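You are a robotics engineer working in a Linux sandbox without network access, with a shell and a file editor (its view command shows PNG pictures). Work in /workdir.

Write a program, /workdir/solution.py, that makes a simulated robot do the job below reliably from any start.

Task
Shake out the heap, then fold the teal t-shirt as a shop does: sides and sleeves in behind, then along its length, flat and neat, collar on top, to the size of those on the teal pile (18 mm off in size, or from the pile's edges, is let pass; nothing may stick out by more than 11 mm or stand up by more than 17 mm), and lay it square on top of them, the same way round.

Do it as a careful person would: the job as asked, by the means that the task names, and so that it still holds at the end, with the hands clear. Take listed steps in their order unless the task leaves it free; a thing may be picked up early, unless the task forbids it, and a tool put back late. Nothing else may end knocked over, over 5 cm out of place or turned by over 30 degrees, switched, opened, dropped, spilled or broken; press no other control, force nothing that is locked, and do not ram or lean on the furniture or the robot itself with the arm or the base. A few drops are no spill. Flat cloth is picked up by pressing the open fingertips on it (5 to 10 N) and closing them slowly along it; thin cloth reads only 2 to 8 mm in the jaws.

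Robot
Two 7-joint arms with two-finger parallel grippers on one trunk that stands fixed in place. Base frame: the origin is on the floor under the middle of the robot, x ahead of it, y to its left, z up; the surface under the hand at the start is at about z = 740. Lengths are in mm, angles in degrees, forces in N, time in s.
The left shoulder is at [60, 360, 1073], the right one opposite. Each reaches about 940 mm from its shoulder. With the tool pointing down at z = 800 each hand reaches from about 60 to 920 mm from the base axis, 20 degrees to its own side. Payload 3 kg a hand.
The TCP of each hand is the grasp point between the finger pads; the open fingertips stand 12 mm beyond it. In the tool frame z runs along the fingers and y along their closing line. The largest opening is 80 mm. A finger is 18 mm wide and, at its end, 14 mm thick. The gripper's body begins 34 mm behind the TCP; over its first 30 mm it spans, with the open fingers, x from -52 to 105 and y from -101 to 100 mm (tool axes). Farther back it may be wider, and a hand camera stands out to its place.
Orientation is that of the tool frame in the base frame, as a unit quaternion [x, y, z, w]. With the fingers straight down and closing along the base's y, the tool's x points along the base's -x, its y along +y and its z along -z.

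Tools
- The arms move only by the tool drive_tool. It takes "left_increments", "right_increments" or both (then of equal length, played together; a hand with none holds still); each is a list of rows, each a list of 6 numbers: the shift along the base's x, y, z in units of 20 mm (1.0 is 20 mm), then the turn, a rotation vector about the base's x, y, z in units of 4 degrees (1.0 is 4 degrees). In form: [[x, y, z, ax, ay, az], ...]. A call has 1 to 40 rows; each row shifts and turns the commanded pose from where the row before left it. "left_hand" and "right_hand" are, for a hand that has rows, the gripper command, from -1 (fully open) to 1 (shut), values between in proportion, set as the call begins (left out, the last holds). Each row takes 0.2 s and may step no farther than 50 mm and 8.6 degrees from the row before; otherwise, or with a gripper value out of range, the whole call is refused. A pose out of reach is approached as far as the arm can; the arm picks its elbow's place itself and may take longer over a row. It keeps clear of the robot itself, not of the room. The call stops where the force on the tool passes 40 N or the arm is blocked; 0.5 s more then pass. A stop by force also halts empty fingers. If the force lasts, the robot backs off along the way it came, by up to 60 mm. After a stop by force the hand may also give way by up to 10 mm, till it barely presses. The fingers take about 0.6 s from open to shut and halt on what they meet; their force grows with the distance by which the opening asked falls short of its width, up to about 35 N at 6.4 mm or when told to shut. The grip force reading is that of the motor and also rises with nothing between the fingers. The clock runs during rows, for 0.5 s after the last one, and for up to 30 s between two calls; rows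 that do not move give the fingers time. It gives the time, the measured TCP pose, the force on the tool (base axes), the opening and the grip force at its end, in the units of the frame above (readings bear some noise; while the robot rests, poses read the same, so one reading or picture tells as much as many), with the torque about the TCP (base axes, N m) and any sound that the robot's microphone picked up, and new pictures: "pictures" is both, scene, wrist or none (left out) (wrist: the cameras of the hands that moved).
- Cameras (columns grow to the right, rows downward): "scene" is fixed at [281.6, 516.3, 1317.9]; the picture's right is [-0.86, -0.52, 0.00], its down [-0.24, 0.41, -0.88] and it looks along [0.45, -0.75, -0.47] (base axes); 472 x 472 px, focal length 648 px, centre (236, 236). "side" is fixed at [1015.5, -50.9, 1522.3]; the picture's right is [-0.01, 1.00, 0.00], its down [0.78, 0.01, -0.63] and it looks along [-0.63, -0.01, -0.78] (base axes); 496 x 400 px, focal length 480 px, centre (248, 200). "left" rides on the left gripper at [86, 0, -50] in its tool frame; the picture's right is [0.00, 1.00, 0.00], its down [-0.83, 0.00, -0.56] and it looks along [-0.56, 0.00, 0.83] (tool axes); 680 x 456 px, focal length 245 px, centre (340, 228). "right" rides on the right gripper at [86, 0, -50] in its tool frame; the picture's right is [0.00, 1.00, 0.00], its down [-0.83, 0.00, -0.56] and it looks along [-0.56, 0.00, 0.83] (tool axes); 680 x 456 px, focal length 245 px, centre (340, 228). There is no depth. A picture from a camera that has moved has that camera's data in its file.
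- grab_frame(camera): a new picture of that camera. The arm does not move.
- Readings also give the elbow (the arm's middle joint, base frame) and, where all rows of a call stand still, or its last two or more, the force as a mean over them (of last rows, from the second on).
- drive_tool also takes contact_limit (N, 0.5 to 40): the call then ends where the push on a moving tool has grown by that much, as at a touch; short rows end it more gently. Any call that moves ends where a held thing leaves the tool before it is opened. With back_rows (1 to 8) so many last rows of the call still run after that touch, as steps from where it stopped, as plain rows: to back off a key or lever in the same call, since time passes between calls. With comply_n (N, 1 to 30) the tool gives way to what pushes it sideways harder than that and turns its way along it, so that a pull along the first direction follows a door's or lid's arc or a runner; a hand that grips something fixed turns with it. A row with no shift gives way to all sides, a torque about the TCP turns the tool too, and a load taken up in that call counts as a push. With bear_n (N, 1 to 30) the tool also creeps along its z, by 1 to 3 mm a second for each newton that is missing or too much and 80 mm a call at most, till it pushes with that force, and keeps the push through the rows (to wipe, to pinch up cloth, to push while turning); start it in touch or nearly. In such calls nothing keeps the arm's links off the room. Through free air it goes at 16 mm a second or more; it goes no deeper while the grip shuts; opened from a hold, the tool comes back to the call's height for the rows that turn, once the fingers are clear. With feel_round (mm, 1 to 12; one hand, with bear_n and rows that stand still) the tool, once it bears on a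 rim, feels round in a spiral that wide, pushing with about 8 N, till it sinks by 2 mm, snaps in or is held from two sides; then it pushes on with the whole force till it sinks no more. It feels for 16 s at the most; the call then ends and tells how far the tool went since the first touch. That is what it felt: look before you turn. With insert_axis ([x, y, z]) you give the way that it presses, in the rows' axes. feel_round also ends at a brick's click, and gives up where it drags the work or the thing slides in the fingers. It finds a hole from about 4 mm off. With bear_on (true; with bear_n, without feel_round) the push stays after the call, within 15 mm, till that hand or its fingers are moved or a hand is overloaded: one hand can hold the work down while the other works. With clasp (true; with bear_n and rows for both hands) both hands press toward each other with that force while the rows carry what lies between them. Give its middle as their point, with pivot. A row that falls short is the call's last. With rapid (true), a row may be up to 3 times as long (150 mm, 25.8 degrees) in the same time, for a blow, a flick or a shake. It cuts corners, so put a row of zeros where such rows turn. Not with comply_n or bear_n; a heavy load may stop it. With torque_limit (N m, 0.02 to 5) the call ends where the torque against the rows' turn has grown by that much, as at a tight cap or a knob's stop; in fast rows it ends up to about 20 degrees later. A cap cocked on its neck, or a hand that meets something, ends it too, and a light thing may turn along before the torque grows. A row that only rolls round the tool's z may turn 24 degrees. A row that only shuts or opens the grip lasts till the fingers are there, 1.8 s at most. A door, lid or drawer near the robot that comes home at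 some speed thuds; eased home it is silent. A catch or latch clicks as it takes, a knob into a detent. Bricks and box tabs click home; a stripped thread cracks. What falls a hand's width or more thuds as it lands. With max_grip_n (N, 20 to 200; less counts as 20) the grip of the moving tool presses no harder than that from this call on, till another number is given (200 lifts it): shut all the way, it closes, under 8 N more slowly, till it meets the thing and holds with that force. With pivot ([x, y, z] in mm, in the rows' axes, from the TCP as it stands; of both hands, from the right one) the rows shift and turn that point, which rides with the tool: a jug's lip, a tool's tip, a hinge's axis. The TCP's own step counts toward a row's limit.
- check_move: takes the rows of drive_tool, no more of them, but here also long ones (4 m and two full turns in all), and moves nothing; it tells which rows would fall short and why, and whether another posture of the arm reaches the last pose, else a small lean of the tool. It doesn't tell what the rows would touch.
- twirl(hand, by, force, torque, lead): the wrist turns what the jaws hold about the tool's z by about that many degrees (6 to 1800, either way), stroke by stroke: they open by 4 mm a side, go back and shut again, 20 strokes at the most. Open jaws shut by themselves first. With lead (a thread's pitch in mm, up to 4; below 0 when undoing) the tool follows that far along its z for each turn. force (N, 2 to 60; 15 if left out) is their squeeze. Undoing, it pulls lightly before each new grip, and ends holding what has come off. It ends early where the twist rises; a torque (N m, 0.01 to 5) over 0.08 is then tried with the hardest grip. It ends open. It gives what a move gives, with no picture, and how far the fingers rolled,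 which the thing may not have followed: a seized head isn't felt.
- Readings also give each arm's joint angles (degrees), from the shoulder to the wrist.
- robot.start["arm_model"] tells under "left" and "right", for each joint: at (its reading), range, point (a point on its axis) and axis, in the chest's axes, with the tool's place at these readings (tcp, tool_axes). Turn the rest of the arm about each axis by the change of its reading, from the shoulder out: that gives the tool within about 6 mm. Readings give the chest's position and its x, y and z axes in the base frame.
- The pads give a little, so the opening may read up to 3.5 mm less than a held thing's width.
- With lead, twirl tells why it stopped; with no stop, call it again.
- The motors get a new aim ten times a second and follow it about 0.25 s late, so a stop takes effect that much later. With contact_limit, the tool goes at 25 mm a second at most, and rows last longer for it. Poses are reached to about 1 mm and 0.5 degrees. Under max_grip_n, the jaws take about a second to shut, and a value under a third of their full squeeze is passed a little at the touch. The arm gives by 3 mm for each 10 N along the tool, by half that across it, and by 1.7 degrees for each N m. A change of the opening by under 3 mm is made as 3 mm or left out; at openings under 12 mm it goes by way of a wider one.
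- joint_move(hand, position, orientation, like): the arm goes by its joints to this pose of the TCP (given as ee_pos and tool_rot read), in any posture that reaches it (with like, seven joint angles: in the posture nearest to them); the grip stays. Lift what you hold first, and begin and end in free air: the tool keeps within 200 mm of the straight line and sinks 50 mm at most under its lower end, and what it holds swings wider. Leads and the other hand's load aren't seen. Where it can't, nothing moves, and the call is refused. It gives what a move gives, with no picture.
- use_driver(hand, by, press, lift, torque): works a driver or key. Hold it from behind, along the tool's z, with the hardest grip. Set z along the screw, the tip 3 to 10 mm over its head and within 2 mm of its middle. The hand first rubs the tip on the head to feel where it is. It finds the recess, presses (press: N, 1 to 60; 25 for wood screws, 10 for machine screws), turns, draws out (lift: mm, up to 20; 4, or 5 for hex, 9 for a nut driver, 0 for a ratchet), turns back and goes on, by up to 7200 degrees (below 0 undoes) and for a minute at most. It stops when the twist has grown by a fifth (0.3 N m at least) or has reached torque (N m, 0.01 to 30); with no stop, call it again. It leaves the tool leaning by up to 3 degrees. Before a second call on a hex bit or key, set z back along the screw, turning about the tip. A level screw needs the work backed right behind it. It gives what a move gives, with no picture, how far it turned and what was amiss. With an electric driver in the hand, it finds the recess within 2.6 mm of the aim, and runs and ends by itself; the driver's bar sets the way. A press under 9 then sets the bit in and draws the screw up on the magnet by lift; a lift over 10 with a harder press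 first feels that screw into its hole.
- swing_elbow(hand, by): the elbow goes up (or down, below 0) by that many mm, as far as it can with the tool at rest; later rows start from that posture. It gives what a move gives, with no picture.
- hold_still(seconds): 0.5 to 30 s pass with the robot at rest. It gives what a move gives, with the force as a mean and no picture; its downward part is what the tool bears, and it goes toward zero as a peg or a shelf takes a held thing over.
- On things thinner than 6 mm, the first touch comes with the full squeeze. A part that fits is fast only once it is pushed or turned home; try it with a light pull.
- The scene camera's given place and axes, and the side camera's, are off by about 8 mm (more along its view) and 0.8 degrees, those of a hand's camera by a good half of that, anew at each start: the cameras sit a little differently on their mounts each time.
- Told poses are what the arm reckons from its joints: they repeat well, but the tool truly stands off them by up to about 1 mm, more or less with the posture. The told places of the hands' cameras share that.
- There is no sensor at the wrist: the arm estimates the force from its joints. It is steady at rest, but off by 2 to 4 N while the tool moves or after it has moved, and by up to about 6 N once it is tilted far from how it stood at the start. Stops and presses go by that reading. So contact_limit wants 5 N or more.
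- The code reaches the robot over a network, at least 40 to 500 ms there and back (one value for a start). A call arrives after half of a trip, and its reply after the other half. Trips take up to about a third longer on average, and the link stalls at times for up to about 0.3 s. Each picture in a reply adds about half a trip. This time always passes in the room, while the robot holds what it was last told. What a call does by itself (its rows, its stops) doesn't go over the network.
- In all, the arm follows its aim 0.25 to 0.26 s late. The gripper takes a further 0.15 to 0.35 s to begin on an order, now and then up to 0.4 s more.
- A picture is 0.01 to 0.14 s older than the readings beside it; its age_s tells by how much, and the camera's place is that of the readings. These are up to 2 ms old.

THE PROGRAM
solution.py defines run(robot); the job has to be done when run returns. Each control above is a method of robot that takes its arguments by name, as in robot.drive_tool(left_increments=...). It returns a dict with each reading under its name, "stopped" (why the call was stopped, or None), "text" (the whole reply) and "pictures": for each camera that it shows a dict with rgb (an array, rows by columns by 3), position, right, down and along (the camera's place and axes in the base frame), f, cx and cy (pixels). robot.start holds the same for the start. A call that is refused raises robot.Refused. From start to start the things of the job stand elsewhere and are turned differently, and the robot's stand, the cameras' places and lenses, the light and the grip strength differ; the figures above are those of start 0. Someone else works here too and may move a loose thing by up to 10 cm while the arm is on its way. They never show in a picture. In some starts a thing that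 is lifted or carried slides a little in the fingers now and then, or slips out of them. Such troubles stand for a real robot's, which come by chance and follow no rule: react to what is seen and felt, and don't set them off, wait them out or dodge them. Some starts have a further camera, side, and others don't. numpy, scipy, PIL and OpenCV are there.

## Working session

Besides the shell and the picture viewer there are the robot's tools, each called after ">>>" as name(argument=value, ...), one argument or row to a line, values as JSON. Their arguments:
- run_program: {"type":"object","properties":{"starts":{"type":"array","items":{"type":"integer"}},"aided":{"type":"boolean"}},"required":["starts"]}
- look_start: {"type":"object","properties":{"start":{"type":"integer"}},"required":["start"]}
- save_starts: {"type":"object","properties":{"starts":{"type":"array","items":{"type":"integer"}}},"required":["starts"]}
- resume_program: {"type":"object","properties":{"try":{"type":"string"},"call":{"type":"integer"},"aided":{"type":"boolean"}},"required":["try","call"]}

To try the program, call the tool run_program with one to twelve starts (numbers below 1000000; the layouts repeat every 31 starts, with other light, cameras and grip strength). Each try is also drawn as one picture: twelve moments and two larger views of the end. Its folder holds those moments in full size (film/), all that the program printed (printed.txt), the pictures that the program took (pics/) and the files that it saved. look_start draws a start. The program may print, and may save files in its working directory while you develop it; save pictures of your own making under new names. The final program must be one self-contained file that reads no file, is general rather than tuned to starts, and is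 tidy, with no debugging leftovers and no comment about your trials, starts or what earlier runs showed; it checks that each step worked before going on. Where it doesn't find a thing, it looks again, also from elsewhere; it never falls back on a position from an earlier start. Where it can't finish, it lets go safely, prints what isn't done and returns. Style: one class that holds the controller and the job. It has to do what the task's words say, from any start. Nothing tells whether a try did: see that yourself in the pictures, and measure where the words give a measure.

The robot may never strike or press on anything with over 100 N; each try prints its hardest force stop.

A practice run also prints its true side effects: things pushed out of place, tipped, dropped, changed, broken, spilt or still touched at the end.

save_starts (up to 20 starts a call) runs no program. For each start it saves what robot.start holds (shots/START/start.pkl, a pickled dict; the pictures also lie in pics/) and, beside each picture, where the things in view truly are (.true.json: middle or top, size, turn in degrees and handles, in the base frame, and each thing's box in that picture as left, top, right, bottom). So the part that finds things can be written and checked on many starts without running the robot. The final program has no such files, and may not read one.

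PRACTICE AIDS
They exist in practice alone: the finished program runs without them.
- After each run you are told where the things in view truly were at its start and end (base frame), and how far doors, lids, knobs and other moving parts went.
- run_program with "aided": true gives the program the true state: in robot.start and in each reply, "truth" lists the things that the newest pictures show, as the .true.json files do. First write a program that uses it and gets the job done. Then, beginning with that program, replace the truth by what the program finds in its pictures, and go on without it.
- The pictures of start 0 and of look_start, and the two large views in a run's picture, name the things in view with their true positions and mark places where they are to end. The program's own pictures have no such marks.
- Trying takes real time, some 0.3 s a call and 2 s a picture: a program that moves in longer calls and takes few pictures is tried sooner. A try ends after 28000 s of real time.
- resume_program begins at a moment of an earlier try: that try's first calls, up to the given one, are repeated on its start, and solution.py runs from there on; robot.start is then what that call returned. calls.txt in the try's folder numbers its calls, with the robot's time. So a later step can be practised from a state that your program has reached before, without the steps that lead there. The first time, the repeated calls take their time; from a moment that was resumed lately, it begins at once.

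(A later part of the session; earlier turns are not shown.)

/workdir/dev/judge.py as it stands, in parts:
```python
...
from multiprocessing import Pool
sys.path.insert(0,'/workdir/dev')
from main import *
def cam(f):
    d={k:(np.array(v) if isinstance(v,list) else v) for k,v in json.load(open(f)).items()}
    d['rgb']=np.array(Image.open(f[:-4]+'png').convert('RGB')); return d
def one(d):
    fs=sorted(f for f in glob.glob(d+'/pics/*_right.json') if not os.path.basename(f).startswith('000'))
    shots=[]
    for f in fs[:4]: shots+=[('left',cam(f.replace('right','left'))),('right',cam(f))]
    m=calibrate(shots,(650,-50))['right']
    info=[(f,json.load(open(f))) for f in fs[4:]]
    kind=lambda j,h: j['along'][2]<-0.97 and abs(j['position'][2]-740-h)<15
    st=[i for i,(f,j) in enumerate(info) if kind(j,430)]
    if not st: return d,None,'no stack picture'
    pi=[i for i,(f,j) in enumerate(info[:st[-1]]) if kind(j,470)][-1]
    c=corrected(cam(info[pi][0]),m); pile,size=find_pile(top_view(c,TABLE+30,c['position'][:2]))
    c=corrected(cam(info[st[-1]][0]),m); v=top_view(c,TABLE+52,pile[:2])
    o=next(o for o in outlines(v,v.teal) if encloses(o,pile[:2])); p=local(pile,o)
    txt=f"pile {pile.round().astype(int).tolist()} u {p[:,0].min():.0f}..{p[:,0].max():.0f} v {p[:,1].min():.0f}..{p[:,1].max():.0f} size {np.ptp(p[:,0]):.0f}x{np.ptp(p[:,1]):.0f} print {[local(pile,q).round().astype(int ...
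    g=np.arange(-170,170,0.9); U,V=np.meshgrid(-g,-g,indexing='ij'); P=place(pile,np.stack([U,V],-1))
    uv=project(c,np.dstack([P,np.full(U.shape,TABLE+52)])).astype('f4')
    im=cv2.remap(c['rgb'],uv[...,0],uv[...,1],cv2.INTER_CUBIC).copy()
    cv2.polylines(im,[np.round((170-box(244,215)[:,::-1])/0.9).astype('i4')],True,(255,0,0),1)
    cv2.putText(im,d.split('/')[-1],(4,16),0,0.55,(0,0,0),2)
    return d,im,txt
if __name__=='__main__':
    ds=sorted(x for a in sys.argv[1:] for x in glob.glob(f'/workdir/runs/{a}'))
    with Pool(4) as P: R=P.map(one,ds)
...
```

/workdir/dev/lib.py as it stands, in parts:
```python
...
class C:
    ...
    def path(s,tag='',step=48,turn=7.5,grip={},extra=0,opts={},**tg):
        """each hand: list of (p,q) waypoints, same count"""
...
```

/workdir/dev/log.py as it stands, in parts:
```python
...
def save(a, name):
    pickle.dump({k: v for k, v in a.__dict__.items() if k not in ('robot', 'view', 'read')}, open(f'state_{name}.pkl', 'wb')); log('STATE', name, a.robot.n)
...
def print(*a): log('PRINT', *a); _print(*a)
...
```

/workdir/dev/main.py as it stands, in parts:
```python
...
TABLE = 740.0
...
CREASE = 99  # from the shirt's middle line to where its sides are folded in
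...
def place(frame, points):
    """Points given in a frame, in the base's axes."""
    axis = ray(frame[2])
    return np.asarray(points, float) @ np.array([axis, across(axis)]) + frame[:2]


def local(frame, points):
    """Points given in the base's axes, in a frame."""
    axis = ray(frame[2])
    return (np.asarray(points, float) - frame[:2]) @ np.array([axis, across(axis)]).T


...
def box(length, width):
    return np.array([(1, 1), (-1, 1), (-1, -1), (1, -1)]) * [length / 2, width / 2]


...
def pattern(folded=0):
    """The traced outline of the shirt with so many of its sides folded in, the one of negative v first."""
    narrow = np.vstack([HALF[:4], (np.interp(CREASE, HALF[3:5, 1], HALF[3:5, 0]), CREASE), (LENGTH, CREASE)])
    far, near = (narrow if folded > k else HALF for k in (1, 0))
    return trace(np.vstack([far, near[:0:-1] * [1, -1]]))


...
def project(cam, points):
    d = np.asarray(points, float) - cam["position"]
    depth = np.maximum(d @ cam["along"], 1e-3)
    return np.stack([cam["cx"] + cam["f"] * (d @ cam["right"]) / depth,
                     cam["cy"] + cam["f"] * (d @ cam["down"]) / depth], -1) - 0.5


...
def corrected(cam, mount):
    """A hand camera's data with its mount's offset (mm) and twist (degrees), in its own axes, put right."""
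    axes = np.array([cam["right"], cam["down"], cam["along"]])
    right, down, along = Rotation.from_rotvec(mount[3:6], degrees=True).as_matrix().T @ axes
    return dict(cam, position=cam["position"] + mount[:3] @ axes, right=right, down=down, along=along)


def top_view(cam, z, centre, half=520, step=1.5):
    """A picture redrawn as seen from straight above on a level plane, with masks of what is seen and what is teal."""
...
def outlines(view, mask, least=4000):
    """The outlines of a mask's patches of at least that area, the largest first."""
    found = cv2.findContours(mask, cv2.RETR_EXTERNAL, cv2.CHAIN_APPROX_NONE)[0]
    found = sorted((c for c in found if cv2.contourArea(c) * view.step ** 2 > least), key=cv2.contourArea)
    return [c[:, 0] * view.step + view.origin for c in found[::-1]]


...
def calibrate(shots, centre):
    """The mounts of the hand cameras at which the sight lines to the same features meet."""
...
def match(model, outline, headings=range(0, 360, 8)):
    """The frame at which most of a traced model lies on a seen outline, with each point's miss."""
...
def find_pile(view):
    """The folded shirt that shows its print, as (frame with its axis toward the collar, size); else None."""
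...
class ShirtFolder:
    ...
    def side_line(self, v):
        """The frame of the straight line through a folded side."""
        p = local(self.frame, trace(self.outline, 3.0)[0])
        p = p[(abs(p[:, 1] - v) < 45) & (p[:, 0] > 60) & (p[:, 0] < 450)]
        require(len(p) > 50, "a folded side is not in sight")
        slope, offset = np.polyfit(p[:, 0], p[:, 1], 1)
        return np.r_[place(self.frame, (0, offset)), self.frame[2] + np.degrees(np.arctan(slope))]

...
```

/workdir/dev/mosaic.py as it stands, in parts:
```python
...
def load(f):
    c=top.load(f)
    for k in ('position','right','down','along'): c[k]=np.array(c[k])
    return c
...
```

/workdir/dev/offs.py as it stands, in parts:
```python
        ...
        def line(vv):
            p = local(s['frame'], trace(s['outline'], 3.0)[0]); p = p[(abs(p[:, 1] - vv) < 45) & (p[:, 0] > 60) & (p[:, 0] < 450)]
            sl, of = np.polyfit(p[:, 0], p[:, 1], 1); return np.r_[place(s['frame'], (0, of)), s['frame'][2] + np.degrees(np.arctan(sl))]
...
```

```bash
cd /workdir; sed -i "s/j\['along'\]\[2\]<-0.99 and abs(j\['position'\]\[2\]-740-h)<10/j['along'][2]<-0.97 and abs(j['position'][2]-740-h)<15/" dev/judge.py; python3 dev/judge.py '054_start*'
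```

```text
054_start310 pile [652, -269, 6] u -124..118 v -109..114 size 242x222 print [[-45, 0]] stacks 1
054_start311 pile [474, -323, -1] u -126..114 v -103..104 size 241x207 print [[-47, 3]] stacks 1
054_start312 pile [649, -284, 8] u -121..122 v -109..104 size 242x213 print [[-48, 1]] stacks 1
054_start313 pile [575, -277, 5] u -123..114 v -109..99 size 238x208 print [[-50, -4]] stacks 1
054_start314 pile [522, -158, 0] u -121..116 v -112..107 size 237x219 print [[-39, 4]] stacks 2
054_start315 pile [630, -279, -11] u -123..131 v -107..112 size 254x219 print [[-57, 8]] stacks 1
054_start316 pile [539, -384, -10] u -125..124 v -104..110 size 249x214 print [[-46, -5]] stacks 1
054_start317 pile [493, -242, -54] u -119..133 v -118..102 size 253x220 print [[-51, -6]] stacks 1
054_start318 pile [545, -283, 5] u -123..122 v -106..108 size 245x214 print [[-45, 3]] stacks 1
054_start319 pile [632, -216, -2] u -119..120 v -110..106 size 240x216 print [[-45, -3]] stacks 1
054_start320 pile [524, -176, 1] u -120..122 v -107..106 size 242x213 print [[-44, -1]] stacks 1
054_start321 pile [679, -227, 9] u -124..120 v -111..110 size 245x220 print [[-51, -1]] stacks 1
```

View /tmp/m.png

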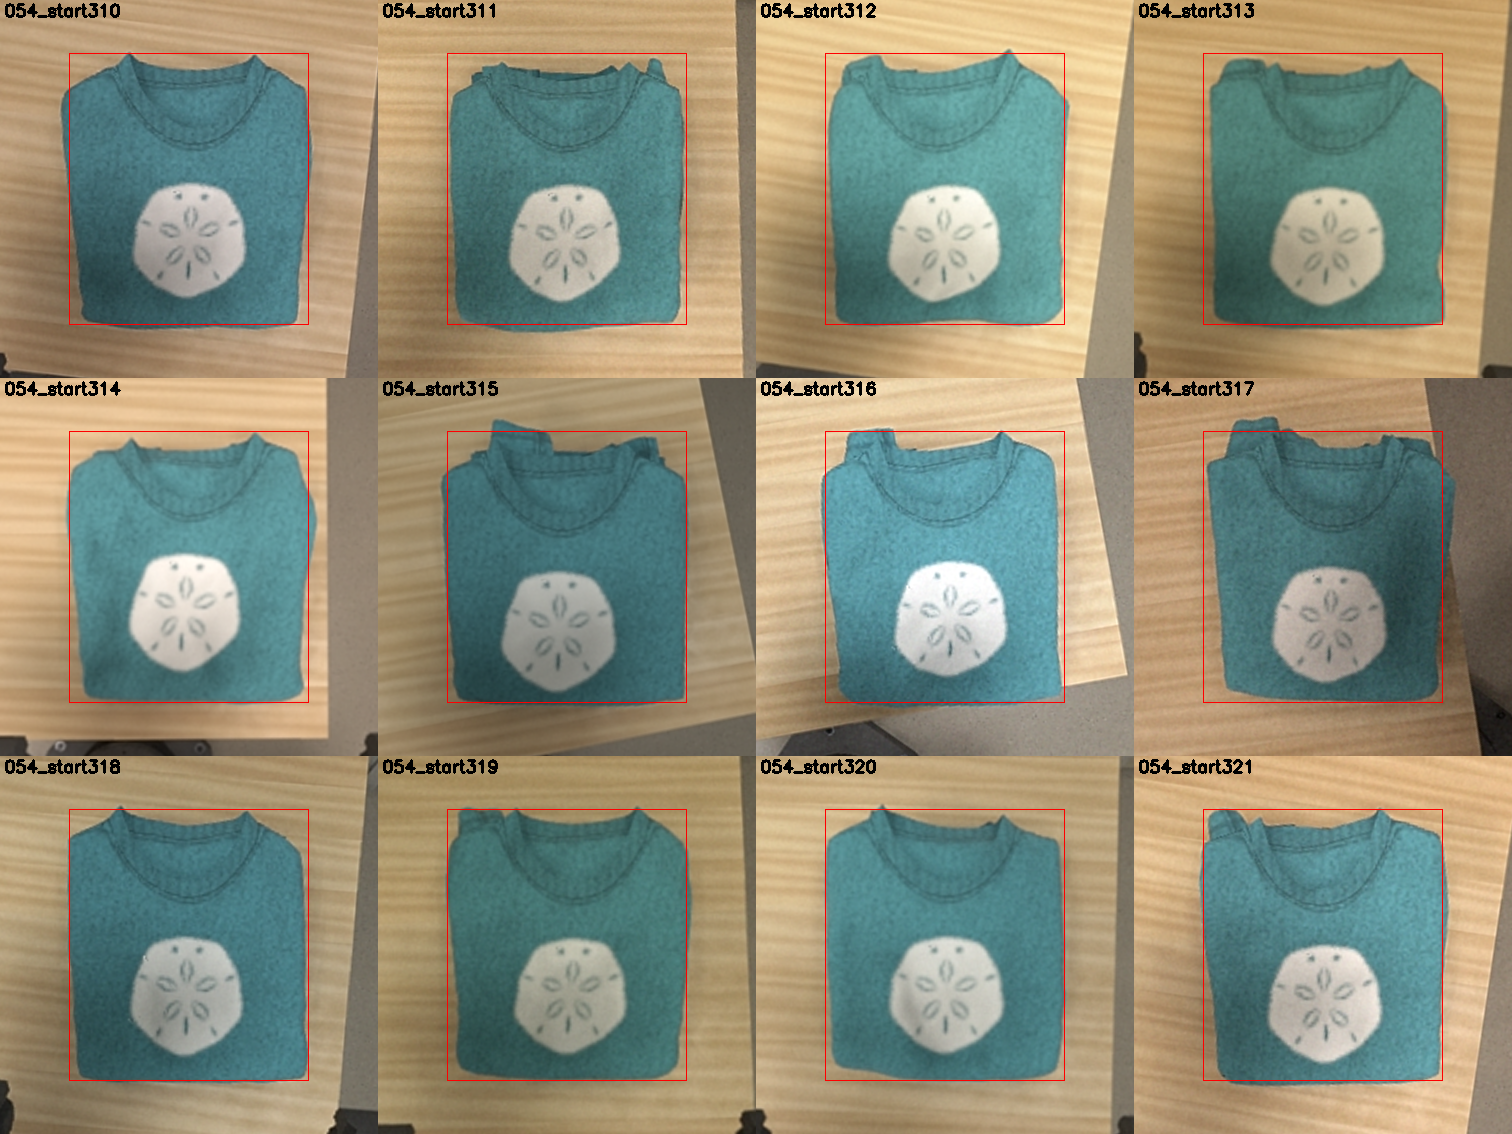

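```bash
cd /workdir; cat > dev/strips.py <<'EOF'
import sys,glob,json,os,numpy as np,cv2
from PIL import Image
from multiprocessing import Pool
sys.path.insert(0,'/workdir/dev')
from main import *
from judge import cam
def one(d):
    fs=sorted(f for f in glob.glob(d+'/pics/*_right.json') if not os.path.basename(f).startswith('000'))
    shots=[]
    for f in fs[:4]: shots+=[('left',cam(f.replace('right','left'))),('right',cam(f))]
    M=calibrate(shots,(650,-50))
    ls=sorted(f for f in glob.glob(d+'/pics/*_left.json') if not os.path.basename(f).startswith('000'))[4:]
    info=[(f,json.load(open(f))) for f in ls]
    st=[f for f,j in info if j['along'][2]<-0.97 and abs(j['position'][2]-740-450)<9]
    if not st: return d,None,'none'
    c=corrected(cam(st[-1]),M['left']); v=top_view(c,TABLE+4,c['position'][:2])
    best=None
    for o in outlines(v,v.teal):
        fr,miss=match(pattern(2),o)
        if best is None or np.mean(miss<10)>best[0]: best=(np.mean(miss<10),fr,o)
    _,fr,o=best
    S=ShirtFolder.__new__(ShirtFolder); S.frame,S.outline=fr,o
    axis=(S.side_line(-CREASE)+S.side_line(CREASE))/2
    p=local(axis,o); p=p[(p[:,0]<520)&(abs(p[:,1])<140)]
    hem=np.percentile(p[(p[:,0]>p[:,0].max()-30)&(abs(p[:,1])<80),0],60)
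    prof=[p[(abs(p[:,1]-y)<12),0].max()-hem for y in (-84,-60,-36,-12,12,36,60,84)]
    col=[p[(p[:,1]*s>20),0].min()-p[:,0].min() for s in (-1,1)]
    txt=f"len {hem-p[:,0].min():.0f} max-hem {p[:,0].max()-hem:.0f} prof {np.round(prof).astype(int).tolist()} collar {np.round(col).astype(int).tolist()} axis {axis.round().astype(int).tolist()}"
    U,V=np.meshgrid(np.arange(-40,530,1.0),np.arange(-140,140,1.0),indexing='ij'); P=place(axis,np.stack([U,V],-1))
    uv=project(c,np.dstack([P,np.full(U.shape,TABLE+4)])).astype('f4')
    im=cv2.remap(c['rgb'],uv[...,0],uv[...,1],cv2.INTER_CUBIC).copy()
    cv2.line(im,(0,int(hem+40)),(280,int(hem+40)),(255,0,0),1)
    cv2.putText(im,d.split('/')[-1],(4,16),0,0.55,(0,0,0),2)
    return d,im,txt
if __name__=='__main__':
    ds=sorted(x for a in sys.argv[1:] for x in glob.glob(f'/workdir/runs/{a}'))
    with Pool(4) as P: R=P.map(one,ds)
    ims=[]
    for d,im,t in R:
        print(d.split('/')[-1],t)
        if im is not None: ims.append(im)
    while len(ims)%6: ims.append(ims[0]*0)
    Image.fromarray(np.vstack([np.hstack(ims[i:i+6]) for i in range(0,len(ims),6)])).save('/tmp/s.png')
EOF
python3 dev/strips.py '054_start*'; ls runs | tail -60
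```

```text
054_start310 len 485 max-hem 6 prof [6, 6, 1, -2, -3, 0, 0, -2] collar [2, 0] axis [568, 356, 269]
054_start311 len 480 max-hem 5 prof [5, 4, 4, -4, -3, 1, 1, 4] collar [0, 0] axis [514, 346, 269]
054_start312 len 490 max-hem 5 prof [5, 3, 1, -2, -3, 1, -1, -2] collar [3, 0] axis [566, 347, 268]
054_start313 len 485 max-hem 4 prof [2, 4, 4, -4, -1, 4, 1, 3] collar [1, 0] axis [513, 350, 271]
054_start314 len 483 max-hem 4 prof [0, 2, -1, -4, -1, 4, 4, 4] collar [0, 1] axis [509, 454, 270]
054_start315 len 488 max-hem 9 prof [4, 0, 5, 2, -1, 1, 4, 9] collar [0, 6] axis [562, 350, 271]
054_start316 len 489 max-hem 3 prof [2, 3, 3, -2, -4, 3, 1, -1] collar [0, 1] axis [519, 349, 269]
054_start317 len 491 max-hem 5 prof [3, 5, 4, -2, -3, 1, 1, 0] collar [0, 0] axis [857, 258, 224]
054_start318 len 485 max-hem 6 prof [5, 6, 5, -3, -5, 0, 1, -1] collar [0, 0] axis [522, 346, 269]
054_start319 len 485 max-hem 5 prof [2, 2, 1, -2, -1, 3, 0, 5] collar [2, 0] axis [519, 401, 269]
054_start320 len 486 max-hem 5 prof [2, 5, 4, -3, -3, 3, 1, 0] collar [2, 0] axis [515, 439, 270]
054_start321 len 493 max-hem 4 prof [1, 0, 0, -3, -2, 4, 0, -2] collar [4, 0] axis [519, 405, 270]
049_start45
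049_start60
049_start68
049_start69
049_start7
049_start91
050_start29
050_start38
050_start60
050_start69
050_start7
050_start91
051_start215
051_start224
051_start254
051_start255
051_start261
051_start262
051_start277
051_start285
051_start286
051_start292
051_start293
051_start308
052_start122
052_start131
052_start153
052_start162
052_start184
052_start193
052_start249
052_start258
052_start260
052_start266
052_start270
052_start275
053_start100
053_start131
053_start184
053_start193
053_start246
053_start255
053_start263
053_start272
053_start274
053_start60
053_start69
053_start91
054_start310
054_start311
054_start312
054_start313
054_start314
054_start315
054_start316
054_start317
054_start318
054_start319
054_start320
054_start321
```

View /tmp/s.png

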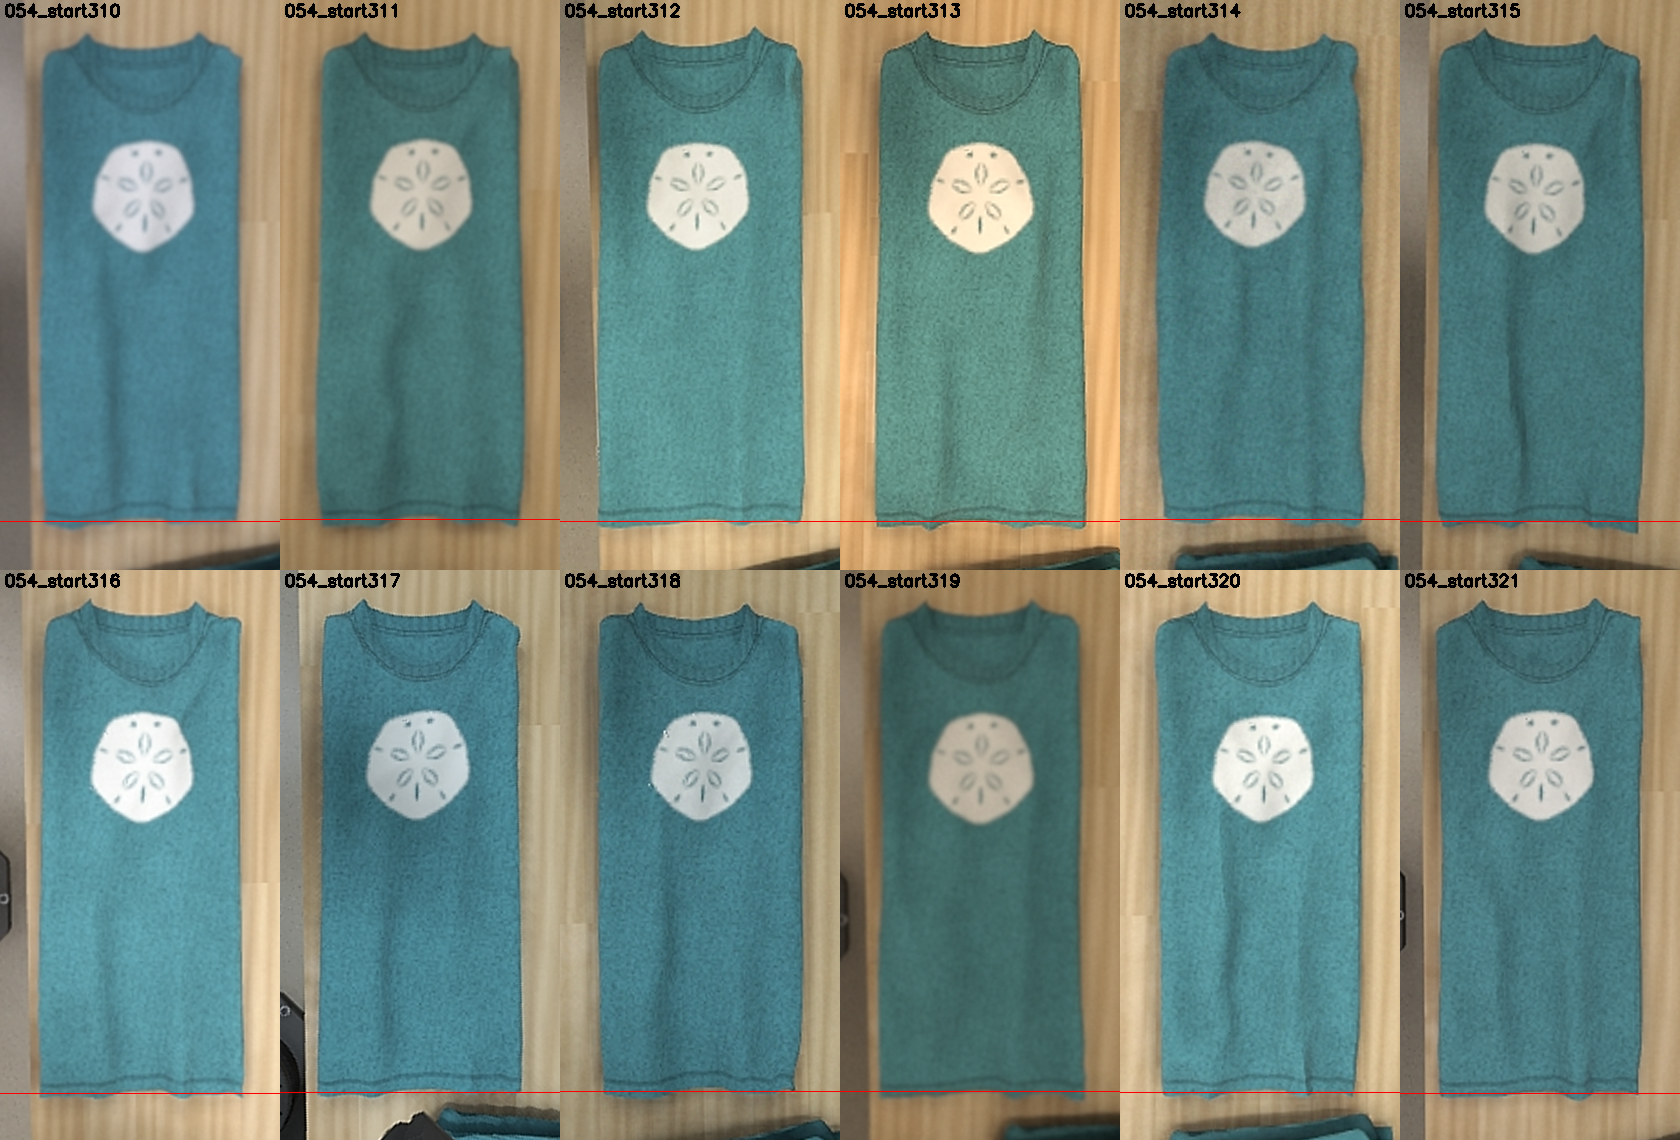

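```bash
cd /workdir; ls runs/054_start315; ls runs/054_start315/film; for f in runs/054_start315/*.txt runs/054_start315/*.json; do echo == $f; head -c 1800 $f; done; diff dev/main_051.py dev/main_054.py | head -120
```

```text
calls.txt
film
film.png
pics
printed.txt
solution.py
00_0s.png
01_18s.png
02_33s.png
03_50s.png
04_65s.png
05_83s.png
06_99s.png
07_120s.png
08_139s.png
09_167s.png
10_189s.png
11_219s.png
== runs/054_start315/calls.txt
1 1.5 s drive_tool
2 3.6 s drive_tool
3 5.9 s drive_tool
4 8.0 s drive_tool
5 12.2 s drive_tool
6 15.1 s drive_tool
7 17.7 s drive_tool
8 18.9 s drive_tool
9 21.9 s drive_tool
10 24.8 s drive_tool
11 28.2 s drive_tool
12 32.8 s drive_tool
13 35.1 s drive_tool
14 37.6 s drive_tool
15 38.8 s drive_tool
16 41.0 s drive_tool
17 43.9 s drive_tool
18 45.5 s drive_tool
19 49.9 s drive_tool
20 51.8 s drive_tool
21 53.1 s drive_tool
22 55.1 s drive_tool
23 58.1 s drive_tool
24 59.3 s drive_tool
25 65.2 s drive_tool
26 66.9 s drive_tool
27 70.4 s drive_tool
28 72.3 s drive_tool
29 76.9 s drive_tool
30 78.7 s drive_tool
31 80.1 s drive_tool
32 82.9 s drive_tool
33 85.9 s drive_tool
34 87.3 s drive_tool
35 93.1 s drive_tool
36 96.5 s drive_tool
37 99.1 s drive_tool
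38 103.6 s drive_tool
39 106.0 s drive_tool
40 107.2 s drive_tool
41 109.6 s drive_tool
42 112.7 s drive_tool
43 113.9 s drive_tool
44 119.8 s drive_tool
45 122.4 s drive_tool
46 125.0 s drive_tool
47 130.8 s drive_tool
48 132.2 s drive_tool
49 135.0 s drive_tool
50 137.2 s drive_tool
51 138.7 s drive_tool
52 142.1 s drive_tool
53 143.5 s drive_tool
54 145.3 s drive_tool
55 148.0 s joint_move
56 150.6 s joint_move
57 152.3 s drive_tool
58 158.1 s joint_move
59 159.8 s drive_tool
60 161.0 s drive_tool
61 164.2 s drive_tool
62 164.5 s check_move
63 166.8 s drive_tool
64 169.3 s drive_tool
65 171.2 s drive_tool
66 172.5 s drive_tool
67 176.3 s drive_tool
68 177.5 s drive_tool
69 177.8 s check_move
70 185.1 s drive_tool
71 185.4 s check_move
72 188.9 s drive_tool
73 190.3 s drive_tool
74 191.5 s drive_tool
75 193.0 s drive_tool
76 194.4 s drive_tool
77 196.9 s joint_move
78 200.7 s joint_move
79 202.5 s drive_tool
80 211.3 s drive_tool
81 216.3 s drive_tool
82 218.1 s drive_tool
== runs/054_start315/printed.txt
== runs/054_start315/*.json
359c359
<         self.face_up = self.laid = False
---
>         self.face_up = self.laid = self.cramped = False
583c583,584
<         self.let_go(others, 70, 100)
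---
>         self.glide({h: self.moved(h, 14) for h in others})
>         self.let_go(others, 70, 90)
619a621,628
>     def see_pile_again(self):
>         """Finds the pile anew. A small shift may be the robot's doing; a large one is someone else's."""
>         before = self.pile[:2]
>         found = self.see_pile()
>         if np.linalg.norm(self.pile[:2] - before) < 35:
>             self.drawn += self.pile[:2] - before
>         return found
> 
675,676c684,685
<     def plan(self, gap):
<         """Sets out where the shirt is drawn out (lane), spread (work) and folded (strip): a gap left of the pile."""
---
>     def plan(self):
>         """Sets out where the shirt is drawn out (lane), spread (work) and folded (strip), left of the pile."""
678c687
<         free = local(self.edge, place(self.pile, box(*self.pile_size)))[:, 1].max() + gap
---
>         free = local(self.edge, place(self.pile, box(*self.pile_size)))[:, 1].max() + (12 if self.cramped else 38)
761a771,772
>             inward = max(205 - self.depth, 0) * ray(self.edge[2])
>             self.carry({"right": self.aim["right"] + np.r_[inward, 0, 0, 0, 0]}, 15)
763c774
<             self.next_corner = self.aim["right"][:2] if self.regrips % 2 else free
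---
>             self.next_corner = self.aim["right"][:2] if self.regrips % 3 else free
764a776
>         require(self.face_up or not self.cramped, "the shirt lies face down, with no room to turn it over")
769c781,784
<         held = {"left": np.array([60, 128]), "right": np.array([hem, 158])}
---
>         for u in range(60, 110, 10):
>             held = {"left": np.array([u, 113 + u / 4]), "right": np.array([hem, 158])}
>             if self.distance("left", self.spot(held["left"] * [1, side])[0]) < 870:
>                 break
808c823,824
<         self.pinch({h: self.grip_pose(h, points[h], heading(way), 20) for h in HANDS}, 44)
---
>         slack = {"left": 13 * self.cramped, "right": 0}  # a hand short of reach lays the far shoulder down loosely
>         self.pinch({h: self.grip_pose(h, points[h] - slack[h] * way, heading(way), 20) for h in HANDS}, 44)
879c895,896
<         return np.r_[place(self.pile, (u, v)), self.pile[2]]
---
>         """A frame over the pile; a shirt folded with little room opens out to the left, and is set that much right."""
>         return np.r_[place(self.pile, (u, v - 3 * self.cramped)), self.pile[2]]
949,950c966,968
<         self.plan(38)
<         if self.distance("left", place(self.work, (60, 128))) > 860:
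---
>         self.plan()
>         if not self.cramped and self.distance("left", place(self.work, (60, 128))) > 860:
>             self.cramped = True
953c971
<             self.plan(12)
---
>             self.plan()
956,957c974,975
<         """Finds the pile again and, if it is too far for the left hand, presses on it and draws it nearer."""
<         require(self.see_pile(), "the pile is not in sight")
---
>         """If the pile is too far for the left hand, presses on it and draws it nearer."""
>         require(self.see_pile_again(), "the pile is not in sight")
987c1005
<         require(overhang.max() < 11 and any(offset.max() < 1 for offset in offsets),
---
>         require(overhang.max() < (17 if self.cramped else 11) and any(offset.max() < 1 for offset in offsets),
994c1012
<         self.pinch({"right": pose + (PILE_TOP - TABLE) * UP}, 80, 22)
---
>         self.pinch({"right": pose + (PILE_TOP - TABLE) * UP}, 80, 12, 10)
1005c1023
<             self.see_pile()
---
>             self.see_pile_again()head: cannot open 'runs/054_start315/*.json' for reading: No such file or directory
```

```bash
cd /workdir; python3 dev/judge.py '051_start*' '052_start*'; cp /tmp/m.png /tmp/m51.png
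```

```text
051_start215 pile [525, -191, -55] u -130..126 v -112..104 size 256x217 print [[-48, -4]] stacks 1
051_start224 pile [491, -243, -54] u -121..123 v -118..114 size 244x232 print [[-48, 6]] stacks 1
051_start254 pile [531, -383, -10] u -126..119 v -102..114 size 245x216 print [[-49, -1]] stacks 1
051_start255 pile [491, -243, -52] u -122..126 v -112..118 size 248x230 print [[-48, 24]] stacks 2
051_start261 pile [593, -314, -10] u -125..119 v -104..107 size 244x211 print [[-48, -1]] stacks 1
051_start262 pile [610, -339, -2] u -126..116 v -102..106 size 242x208 print [[-48, -2]] stacks 1
051_start277 pile [523, -190, -56] u -124..129 v -114..117 size 254x231 print [[-42, 8]] stacks 1
051_start285 pile [528, -385, -10] u -125..121 v -112..104 size 246x215 print [[-49, -6]] stacks 1
051_start286 pile [493, -245, -53] u -124..119 v -103..117 size 243x221 print [[-49, 18]] stacks 1
051_start292 pile [606, -314, -10] u -129..119 v -103..97 size 248x200 print [[-55, -5]] stacks 1
051_start293 pile [611, -343, -2] u -123..124 v -102..104 size 247x206 print [[-47, -8]] stacks 1
051_start308 pile [526, -192, -56] u -121..124 v -111..117 size 245x228 print [[-49, 2]] stacks 1
052_start122 pile [522, -190, -56] u -122..126 v -112..117 size 248x228 print [[-44, -3]] stacks 1
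052_start131 pile [493, -242, -53] u -117..124 v -101..116 size 241x217 print [[-34, -15]] stacks 1
052_start153 pile [523, -192, -56] u -126..119 v -108..116 size 245x224 print [[-43, -2]] stacks 1
052_start162 pile [492, -244, -54] u -121..129 v -109..110 size 250x219 print [[-43, 4]] stacks 1
052_start184 no stack picture
052_start193 no stack picture
052_start249 pile [474, -322, -1] u -126..115 v -108..107 size 241x215 print [[-42, -16]] stacks 1
052_start258 pile [524, -174, 1] u -124..119 v -105..101 size 243x207 print [[-46, -1]] stacks 1
052_start260 pile [610, -329, 5] u -127..119 v -106..105 size 246x211 print [[-51, -8]] stacks 1
052_start266 pile [570, -135, -2] u -129..113 v -104..104 size 242x208 print [[-46, -4]] stacks 1
052_start270 pile [453, -307, -2] u -129..114 v -106..106 size 243x212 print [[-50, -4]] stacks 1
052_start275 pile [632, -183, 4] u -127..116 v -114..105 size 243x219 print [[-49, -5]] stacks 1
```

View /tmp/m51.png

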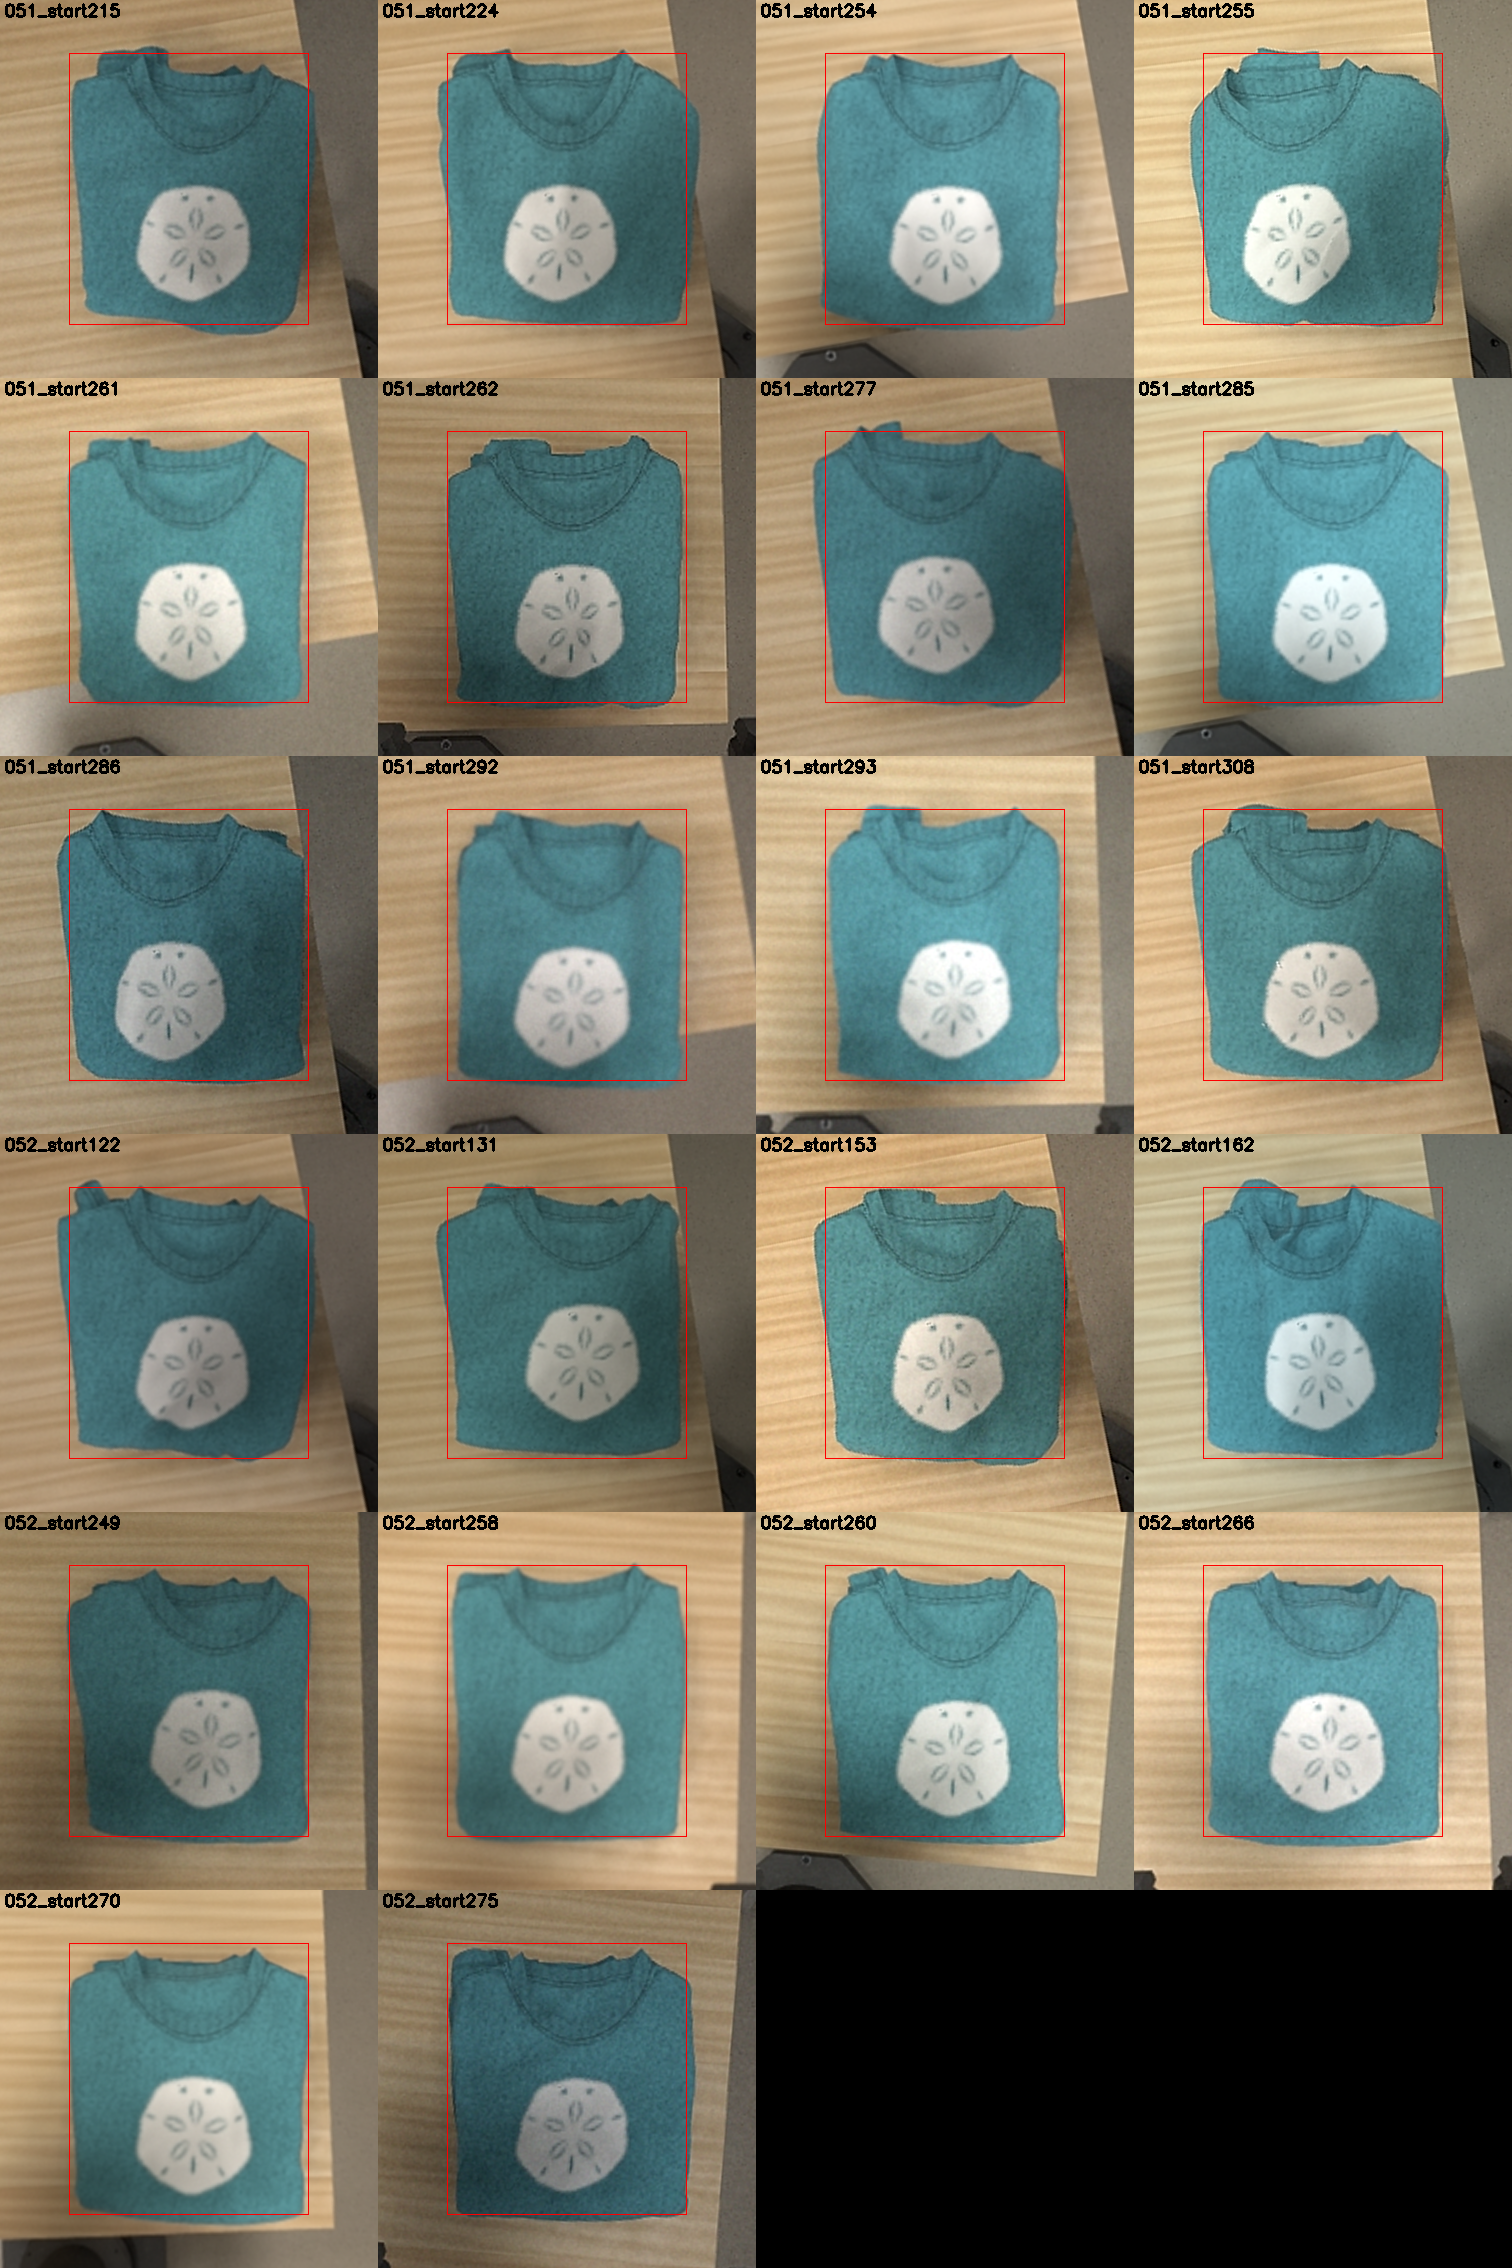

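```bash
cd /workdir; cat > dev/piles.py <<'EOF'
import sys,glob,json,os,numpy as np,cv2
from PIL import Image
sys.path.insert(0,'/workdir/dev')
from main import *
from judge import cam
ims=[]
for d in ['runs/054_start313','runs/054_start316','runs/054_start320']:
    fs=sorted(f for f in glob.glob(d+'/pics/*_right.json') if not os.path.basename(f).startswith('000'))
    shots=[]
    for f in fs[:4]: shots+=[('left',cam(f.replace('right','left'))),('right',cam(f))]
    m=calibrate(shots,(650,-50))['right']
    info=[(f,json.load(open(f))) for f in fs[4:]]
    f=[f for f,j in info if j['along'][2]<-0.97 and abs(j['position'][2]-740-470)<15][-1]
    c=corrected(cam(f),m); pile,size=find_pile(top_view(c,TABLE+30,c['position'][:2]))
    g=np.arange(-150,150,0.55); U,V=np.meshgrid(-g,-g,indexing='ij'); P=place(pile,np.stack([U,V],-1))
    uv=project(c,np.dstack([P,np.full(U.shape,TABLE+34)])).astype('f4')
    im=cv2.remap(c['rgb'],uv[...,0],uv[...,1],cv2.INTER_CUBIC).copy()
    cv2.polylines(im,[np.round((150-box(244,215)[:,::-1])/0.55).astype('i4')],True,(255,0,0),1)
    ims.append(im); print(d,pile,size)
Image.fromarray(np.hstack(ims)).save('/tmp/p.png')
EOF
python3 dev/piles.py; ls shots | head -3; cat shots/0/pics/*side*.true.json 2>/dev/null | head -c 2500
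```

```text
runs/054_start313 [ 574.89693633 -277.12740705    5.08626031] [220.3990109  197.43987892]
runs/054_start316 [ 576.65531954 -384.08826653   -4.76637968] [239.80242233 212.75065298]
runs/054_start320 [ 524.31211994 -175.61992264    1.32156   ] [221.67316113 198.8731321 ]
0
1
10
{"time_s": 0.0, "things": [{"name": "teal t-shirt", "centre": [666.0, 7.0, 770.0], "corners": [[588.0, 115.0, 755.0], [641.0, -96.0, 753.0], [773.0, -46.0, 746.0], [681.0, 106.0, 749.0]], "top_z": 828.0, "own_corners": [[593.0, 38.0, 742.0], [651.0, -20.0, 745.0], [642.0, -76.0, 741.0], [625.0, 103.0, 741.0]], "lies_open": 0.18, "neck": [761.0, -32.0, 749.0], "box": [222, 271, 353, 391]}, {"name": "folded teal t-shirt", "centre": [652.0, -269.0, 771.0], "size": [215.0, 244.0, 21.0], "yaw": -82.0, "tilt": 0, "foot_top_z": [761.0, 781.0], "box": [57, 252, 190, 384]}, {"name": "folded teal t-shirt", "centre": [664.0, -259.0, 750.0], "size": [215.0, 244.0, 21.0], "yaw": -85.0, "tilt": 0, "foot_top_z": [738.0, 762.0], "box": [66, 262, 192, 391]}]}
```

View /tmp/p.png

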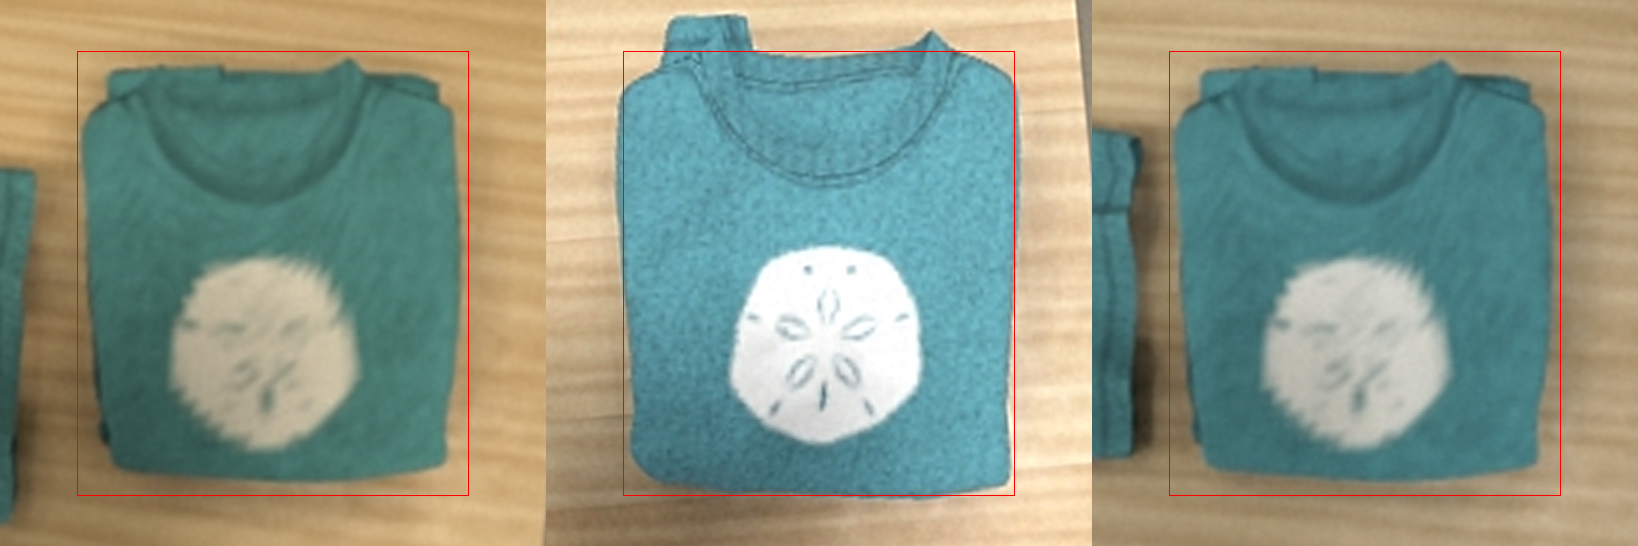

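```bash
cd /workdir; python3 dev/judge.py '053_start*' '044_start*' '047_start*' '048_start*' '049_start*' '050_start*' 2>&1 | tee /tmp/j.txt | python3 -c "
import sys,re
for l in sys.stdin:
    m=re.search(r'u (-?\d+)\.\.(-?\d+).*print \[\[(-?\d+), (-?\d+)',l)
    print(l.strip(), '| jut', int(m[2])-int(m[3])-166 if m else None)
"
```

```text
multiprocessing.pool.RemoteTraceback: | jut None
""" | jut None
Traceback (most recent call last): | jut None
result = (True, func(*args, **kwds)) | jut None
~~~~^^^^^^^^^^^^^^^ | jut None
return list(map(*args)) | jut None
File "/workdir/dev/judge.py", line 12, in one | jut None
for f in fs[:4]: shots+=[('left',cam(f.replace('right','left'))),('right',cam(f))] | jut None
~~~^^^^^^^^^^^^^^^^^^^^^^^^^^^ | jut None
File "/workdir/dev/judge.py", line 7, in cam | jut None
d={k:(np.array(v) if isinstance(v,list) else v) for k,v in json.load(open(f)).items()} | jut None
~~~~^^^ | jut None
FileNotFoundError: [Errno 2] No such file or directory: '/workdir/runs/047_start37/pics/013_left.json' | jut None
""" | jut None
 | jut None
The above exception was the direct cause of the following exception: | jut None
 | jut None
Traceback (most recent call last): | jut None
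File "/workdir/dev/judge.py", line 31, in <module> | jut None
with Pool(4) as P: R=P.map(one,ds) | jut None
~~~~~^^^^^^^^ | jut None
return self._map_async(func, iterable, mapstar, chunksize).get() | jut None
~~~~~~~~~~~~~~~~~~~~~~~~~~~~~~~~~~~~~~~~~~~~~~~~~~~~~~~^^ | jut None
raise self._value | jut None
FileNotFoundError: [Errno 2] No such file or directory: '/workdir/runs/047_start37/pics/013_left.json' | jut None
```

```bash
cd /workdir; python3 dev/judge.py '053_start*' '044_start*' 2>&1 | tee /tmp/j.txt | python3 -c "
import sys,re
for l in sys.stdin:
    m=re.search(r'u (-?\d+)\.\.(-?\d+).*print \[\[(-?\d+), (-?\d+)',l)
    print(l.strip(), '| jut', int(m[2])-int(m[3])-166 if m else None)
"
```

```text
044_start20 pile [557, -374, -3] u -127..112 v -107..109 size 239x216 print [[-51, -7]] stacks 1 | jut -3
044_start21 pile [558, -294, -3] u -130..114 v -105..104 size 244x209 print [[-48, 1]] stacks 1 | jut -4
044_start22 no stack picture | jut None
044_start23 pile [594, -263, -4] u -125..116 v -105..110 size 241x214 print [[-48, -1]] stacks 1 | jut -2
044_start24 pile [637, -283, -9] u -124..123 v -109..103 size 247x212 print [[-47, -2]] stacks 1 | jut 4
044_start25 pile [574, -233, -9] u -124..120 v -109..114 size 244x223 print [[-49, 13]] stacks 1 | jut 3
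044_start26 pile [481, -200, -5] u -121..121 v -106..105 size 242x211 print [[-49, 1]] stacks 1 | jut 4
044_start27 pile [632, -184, 4] u -125..128 v -108..110 size 252x218 print [[-52, 3]] stacks 1 | jut 14
044_start28 pile [556, -173, -3] u -126..115 v -109..106 size 242x215 print [[-46, -10]] stacks 1 | jut -5
044_start29 no stack picture | jut None
044_start30 pile [456, -252, -3] u -126..119 v -110..100 size 245x210 print [[-58, -13]] stacks 1 | jut 11
044_start4 pile [522, -158, 0] u -126..119 v -101..104 size 244x206 print [[-47, 0]] stacks 1 | jut 0
053_start100 pile [493, -241, -54] u -122..125 v -108..108 size 247x217 print [[-52, -1]] stacks 1 | jut 11
053_start131 pile [492, -243, -54] u -124..123 v -116..107 size 248x223 print [[-52, -15]] stacks 1 | jut 9
053_start184 pile [522, -192, -57] u -124..122 v -117..100 size 246x217 print [[-46, -10]] stacks 1 | jut 2
053_start193 pile [493, -242, -54] u -123..120 v -122..110 size 242x232 print [[-56, 5]] stacks 1 | jut 10
053_start246 pile [522, -191, -56] u -130..121 v -114..101 size 250x215 print [[-47, -2]] stacks 1 | jut 2
053_start255 pile [491, -243, -54] u -118..126 v -114..121 size 245x235 print [[-41, 7]] stacks 1 | jut 1
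053_start263 pile [581, -356, -3] u -123..119 v -108..112 size 242x220 print [[-50, -10]] stacks 1 | jut 3
053_start272 pile [637, -283, -9] u -123..117 v -104..108 size 241x213 print [[-49, -7]] stacks 1 | jut 0
053_start274 pile [480, -200, -5] u -124..119 v -108..110 size 243x219 print [[-49, 6]] stacks 1 | jut 2
053_start60 pile [524, -189, -56] u -122..128 v -115..112 size 250x227 print [[-43, -12]] stacks 1 | jut 5
053_start69 pile [493, -240, -54] u -121..123 v -112..110 size 244x221 print [[-51, -7]] stacks 1 | jut 8
053_start91 pile [522, -189, -56] u -125..126 v -117..102 size 251x219 print [[-50, -13]] stacks 1 | jut 10
```

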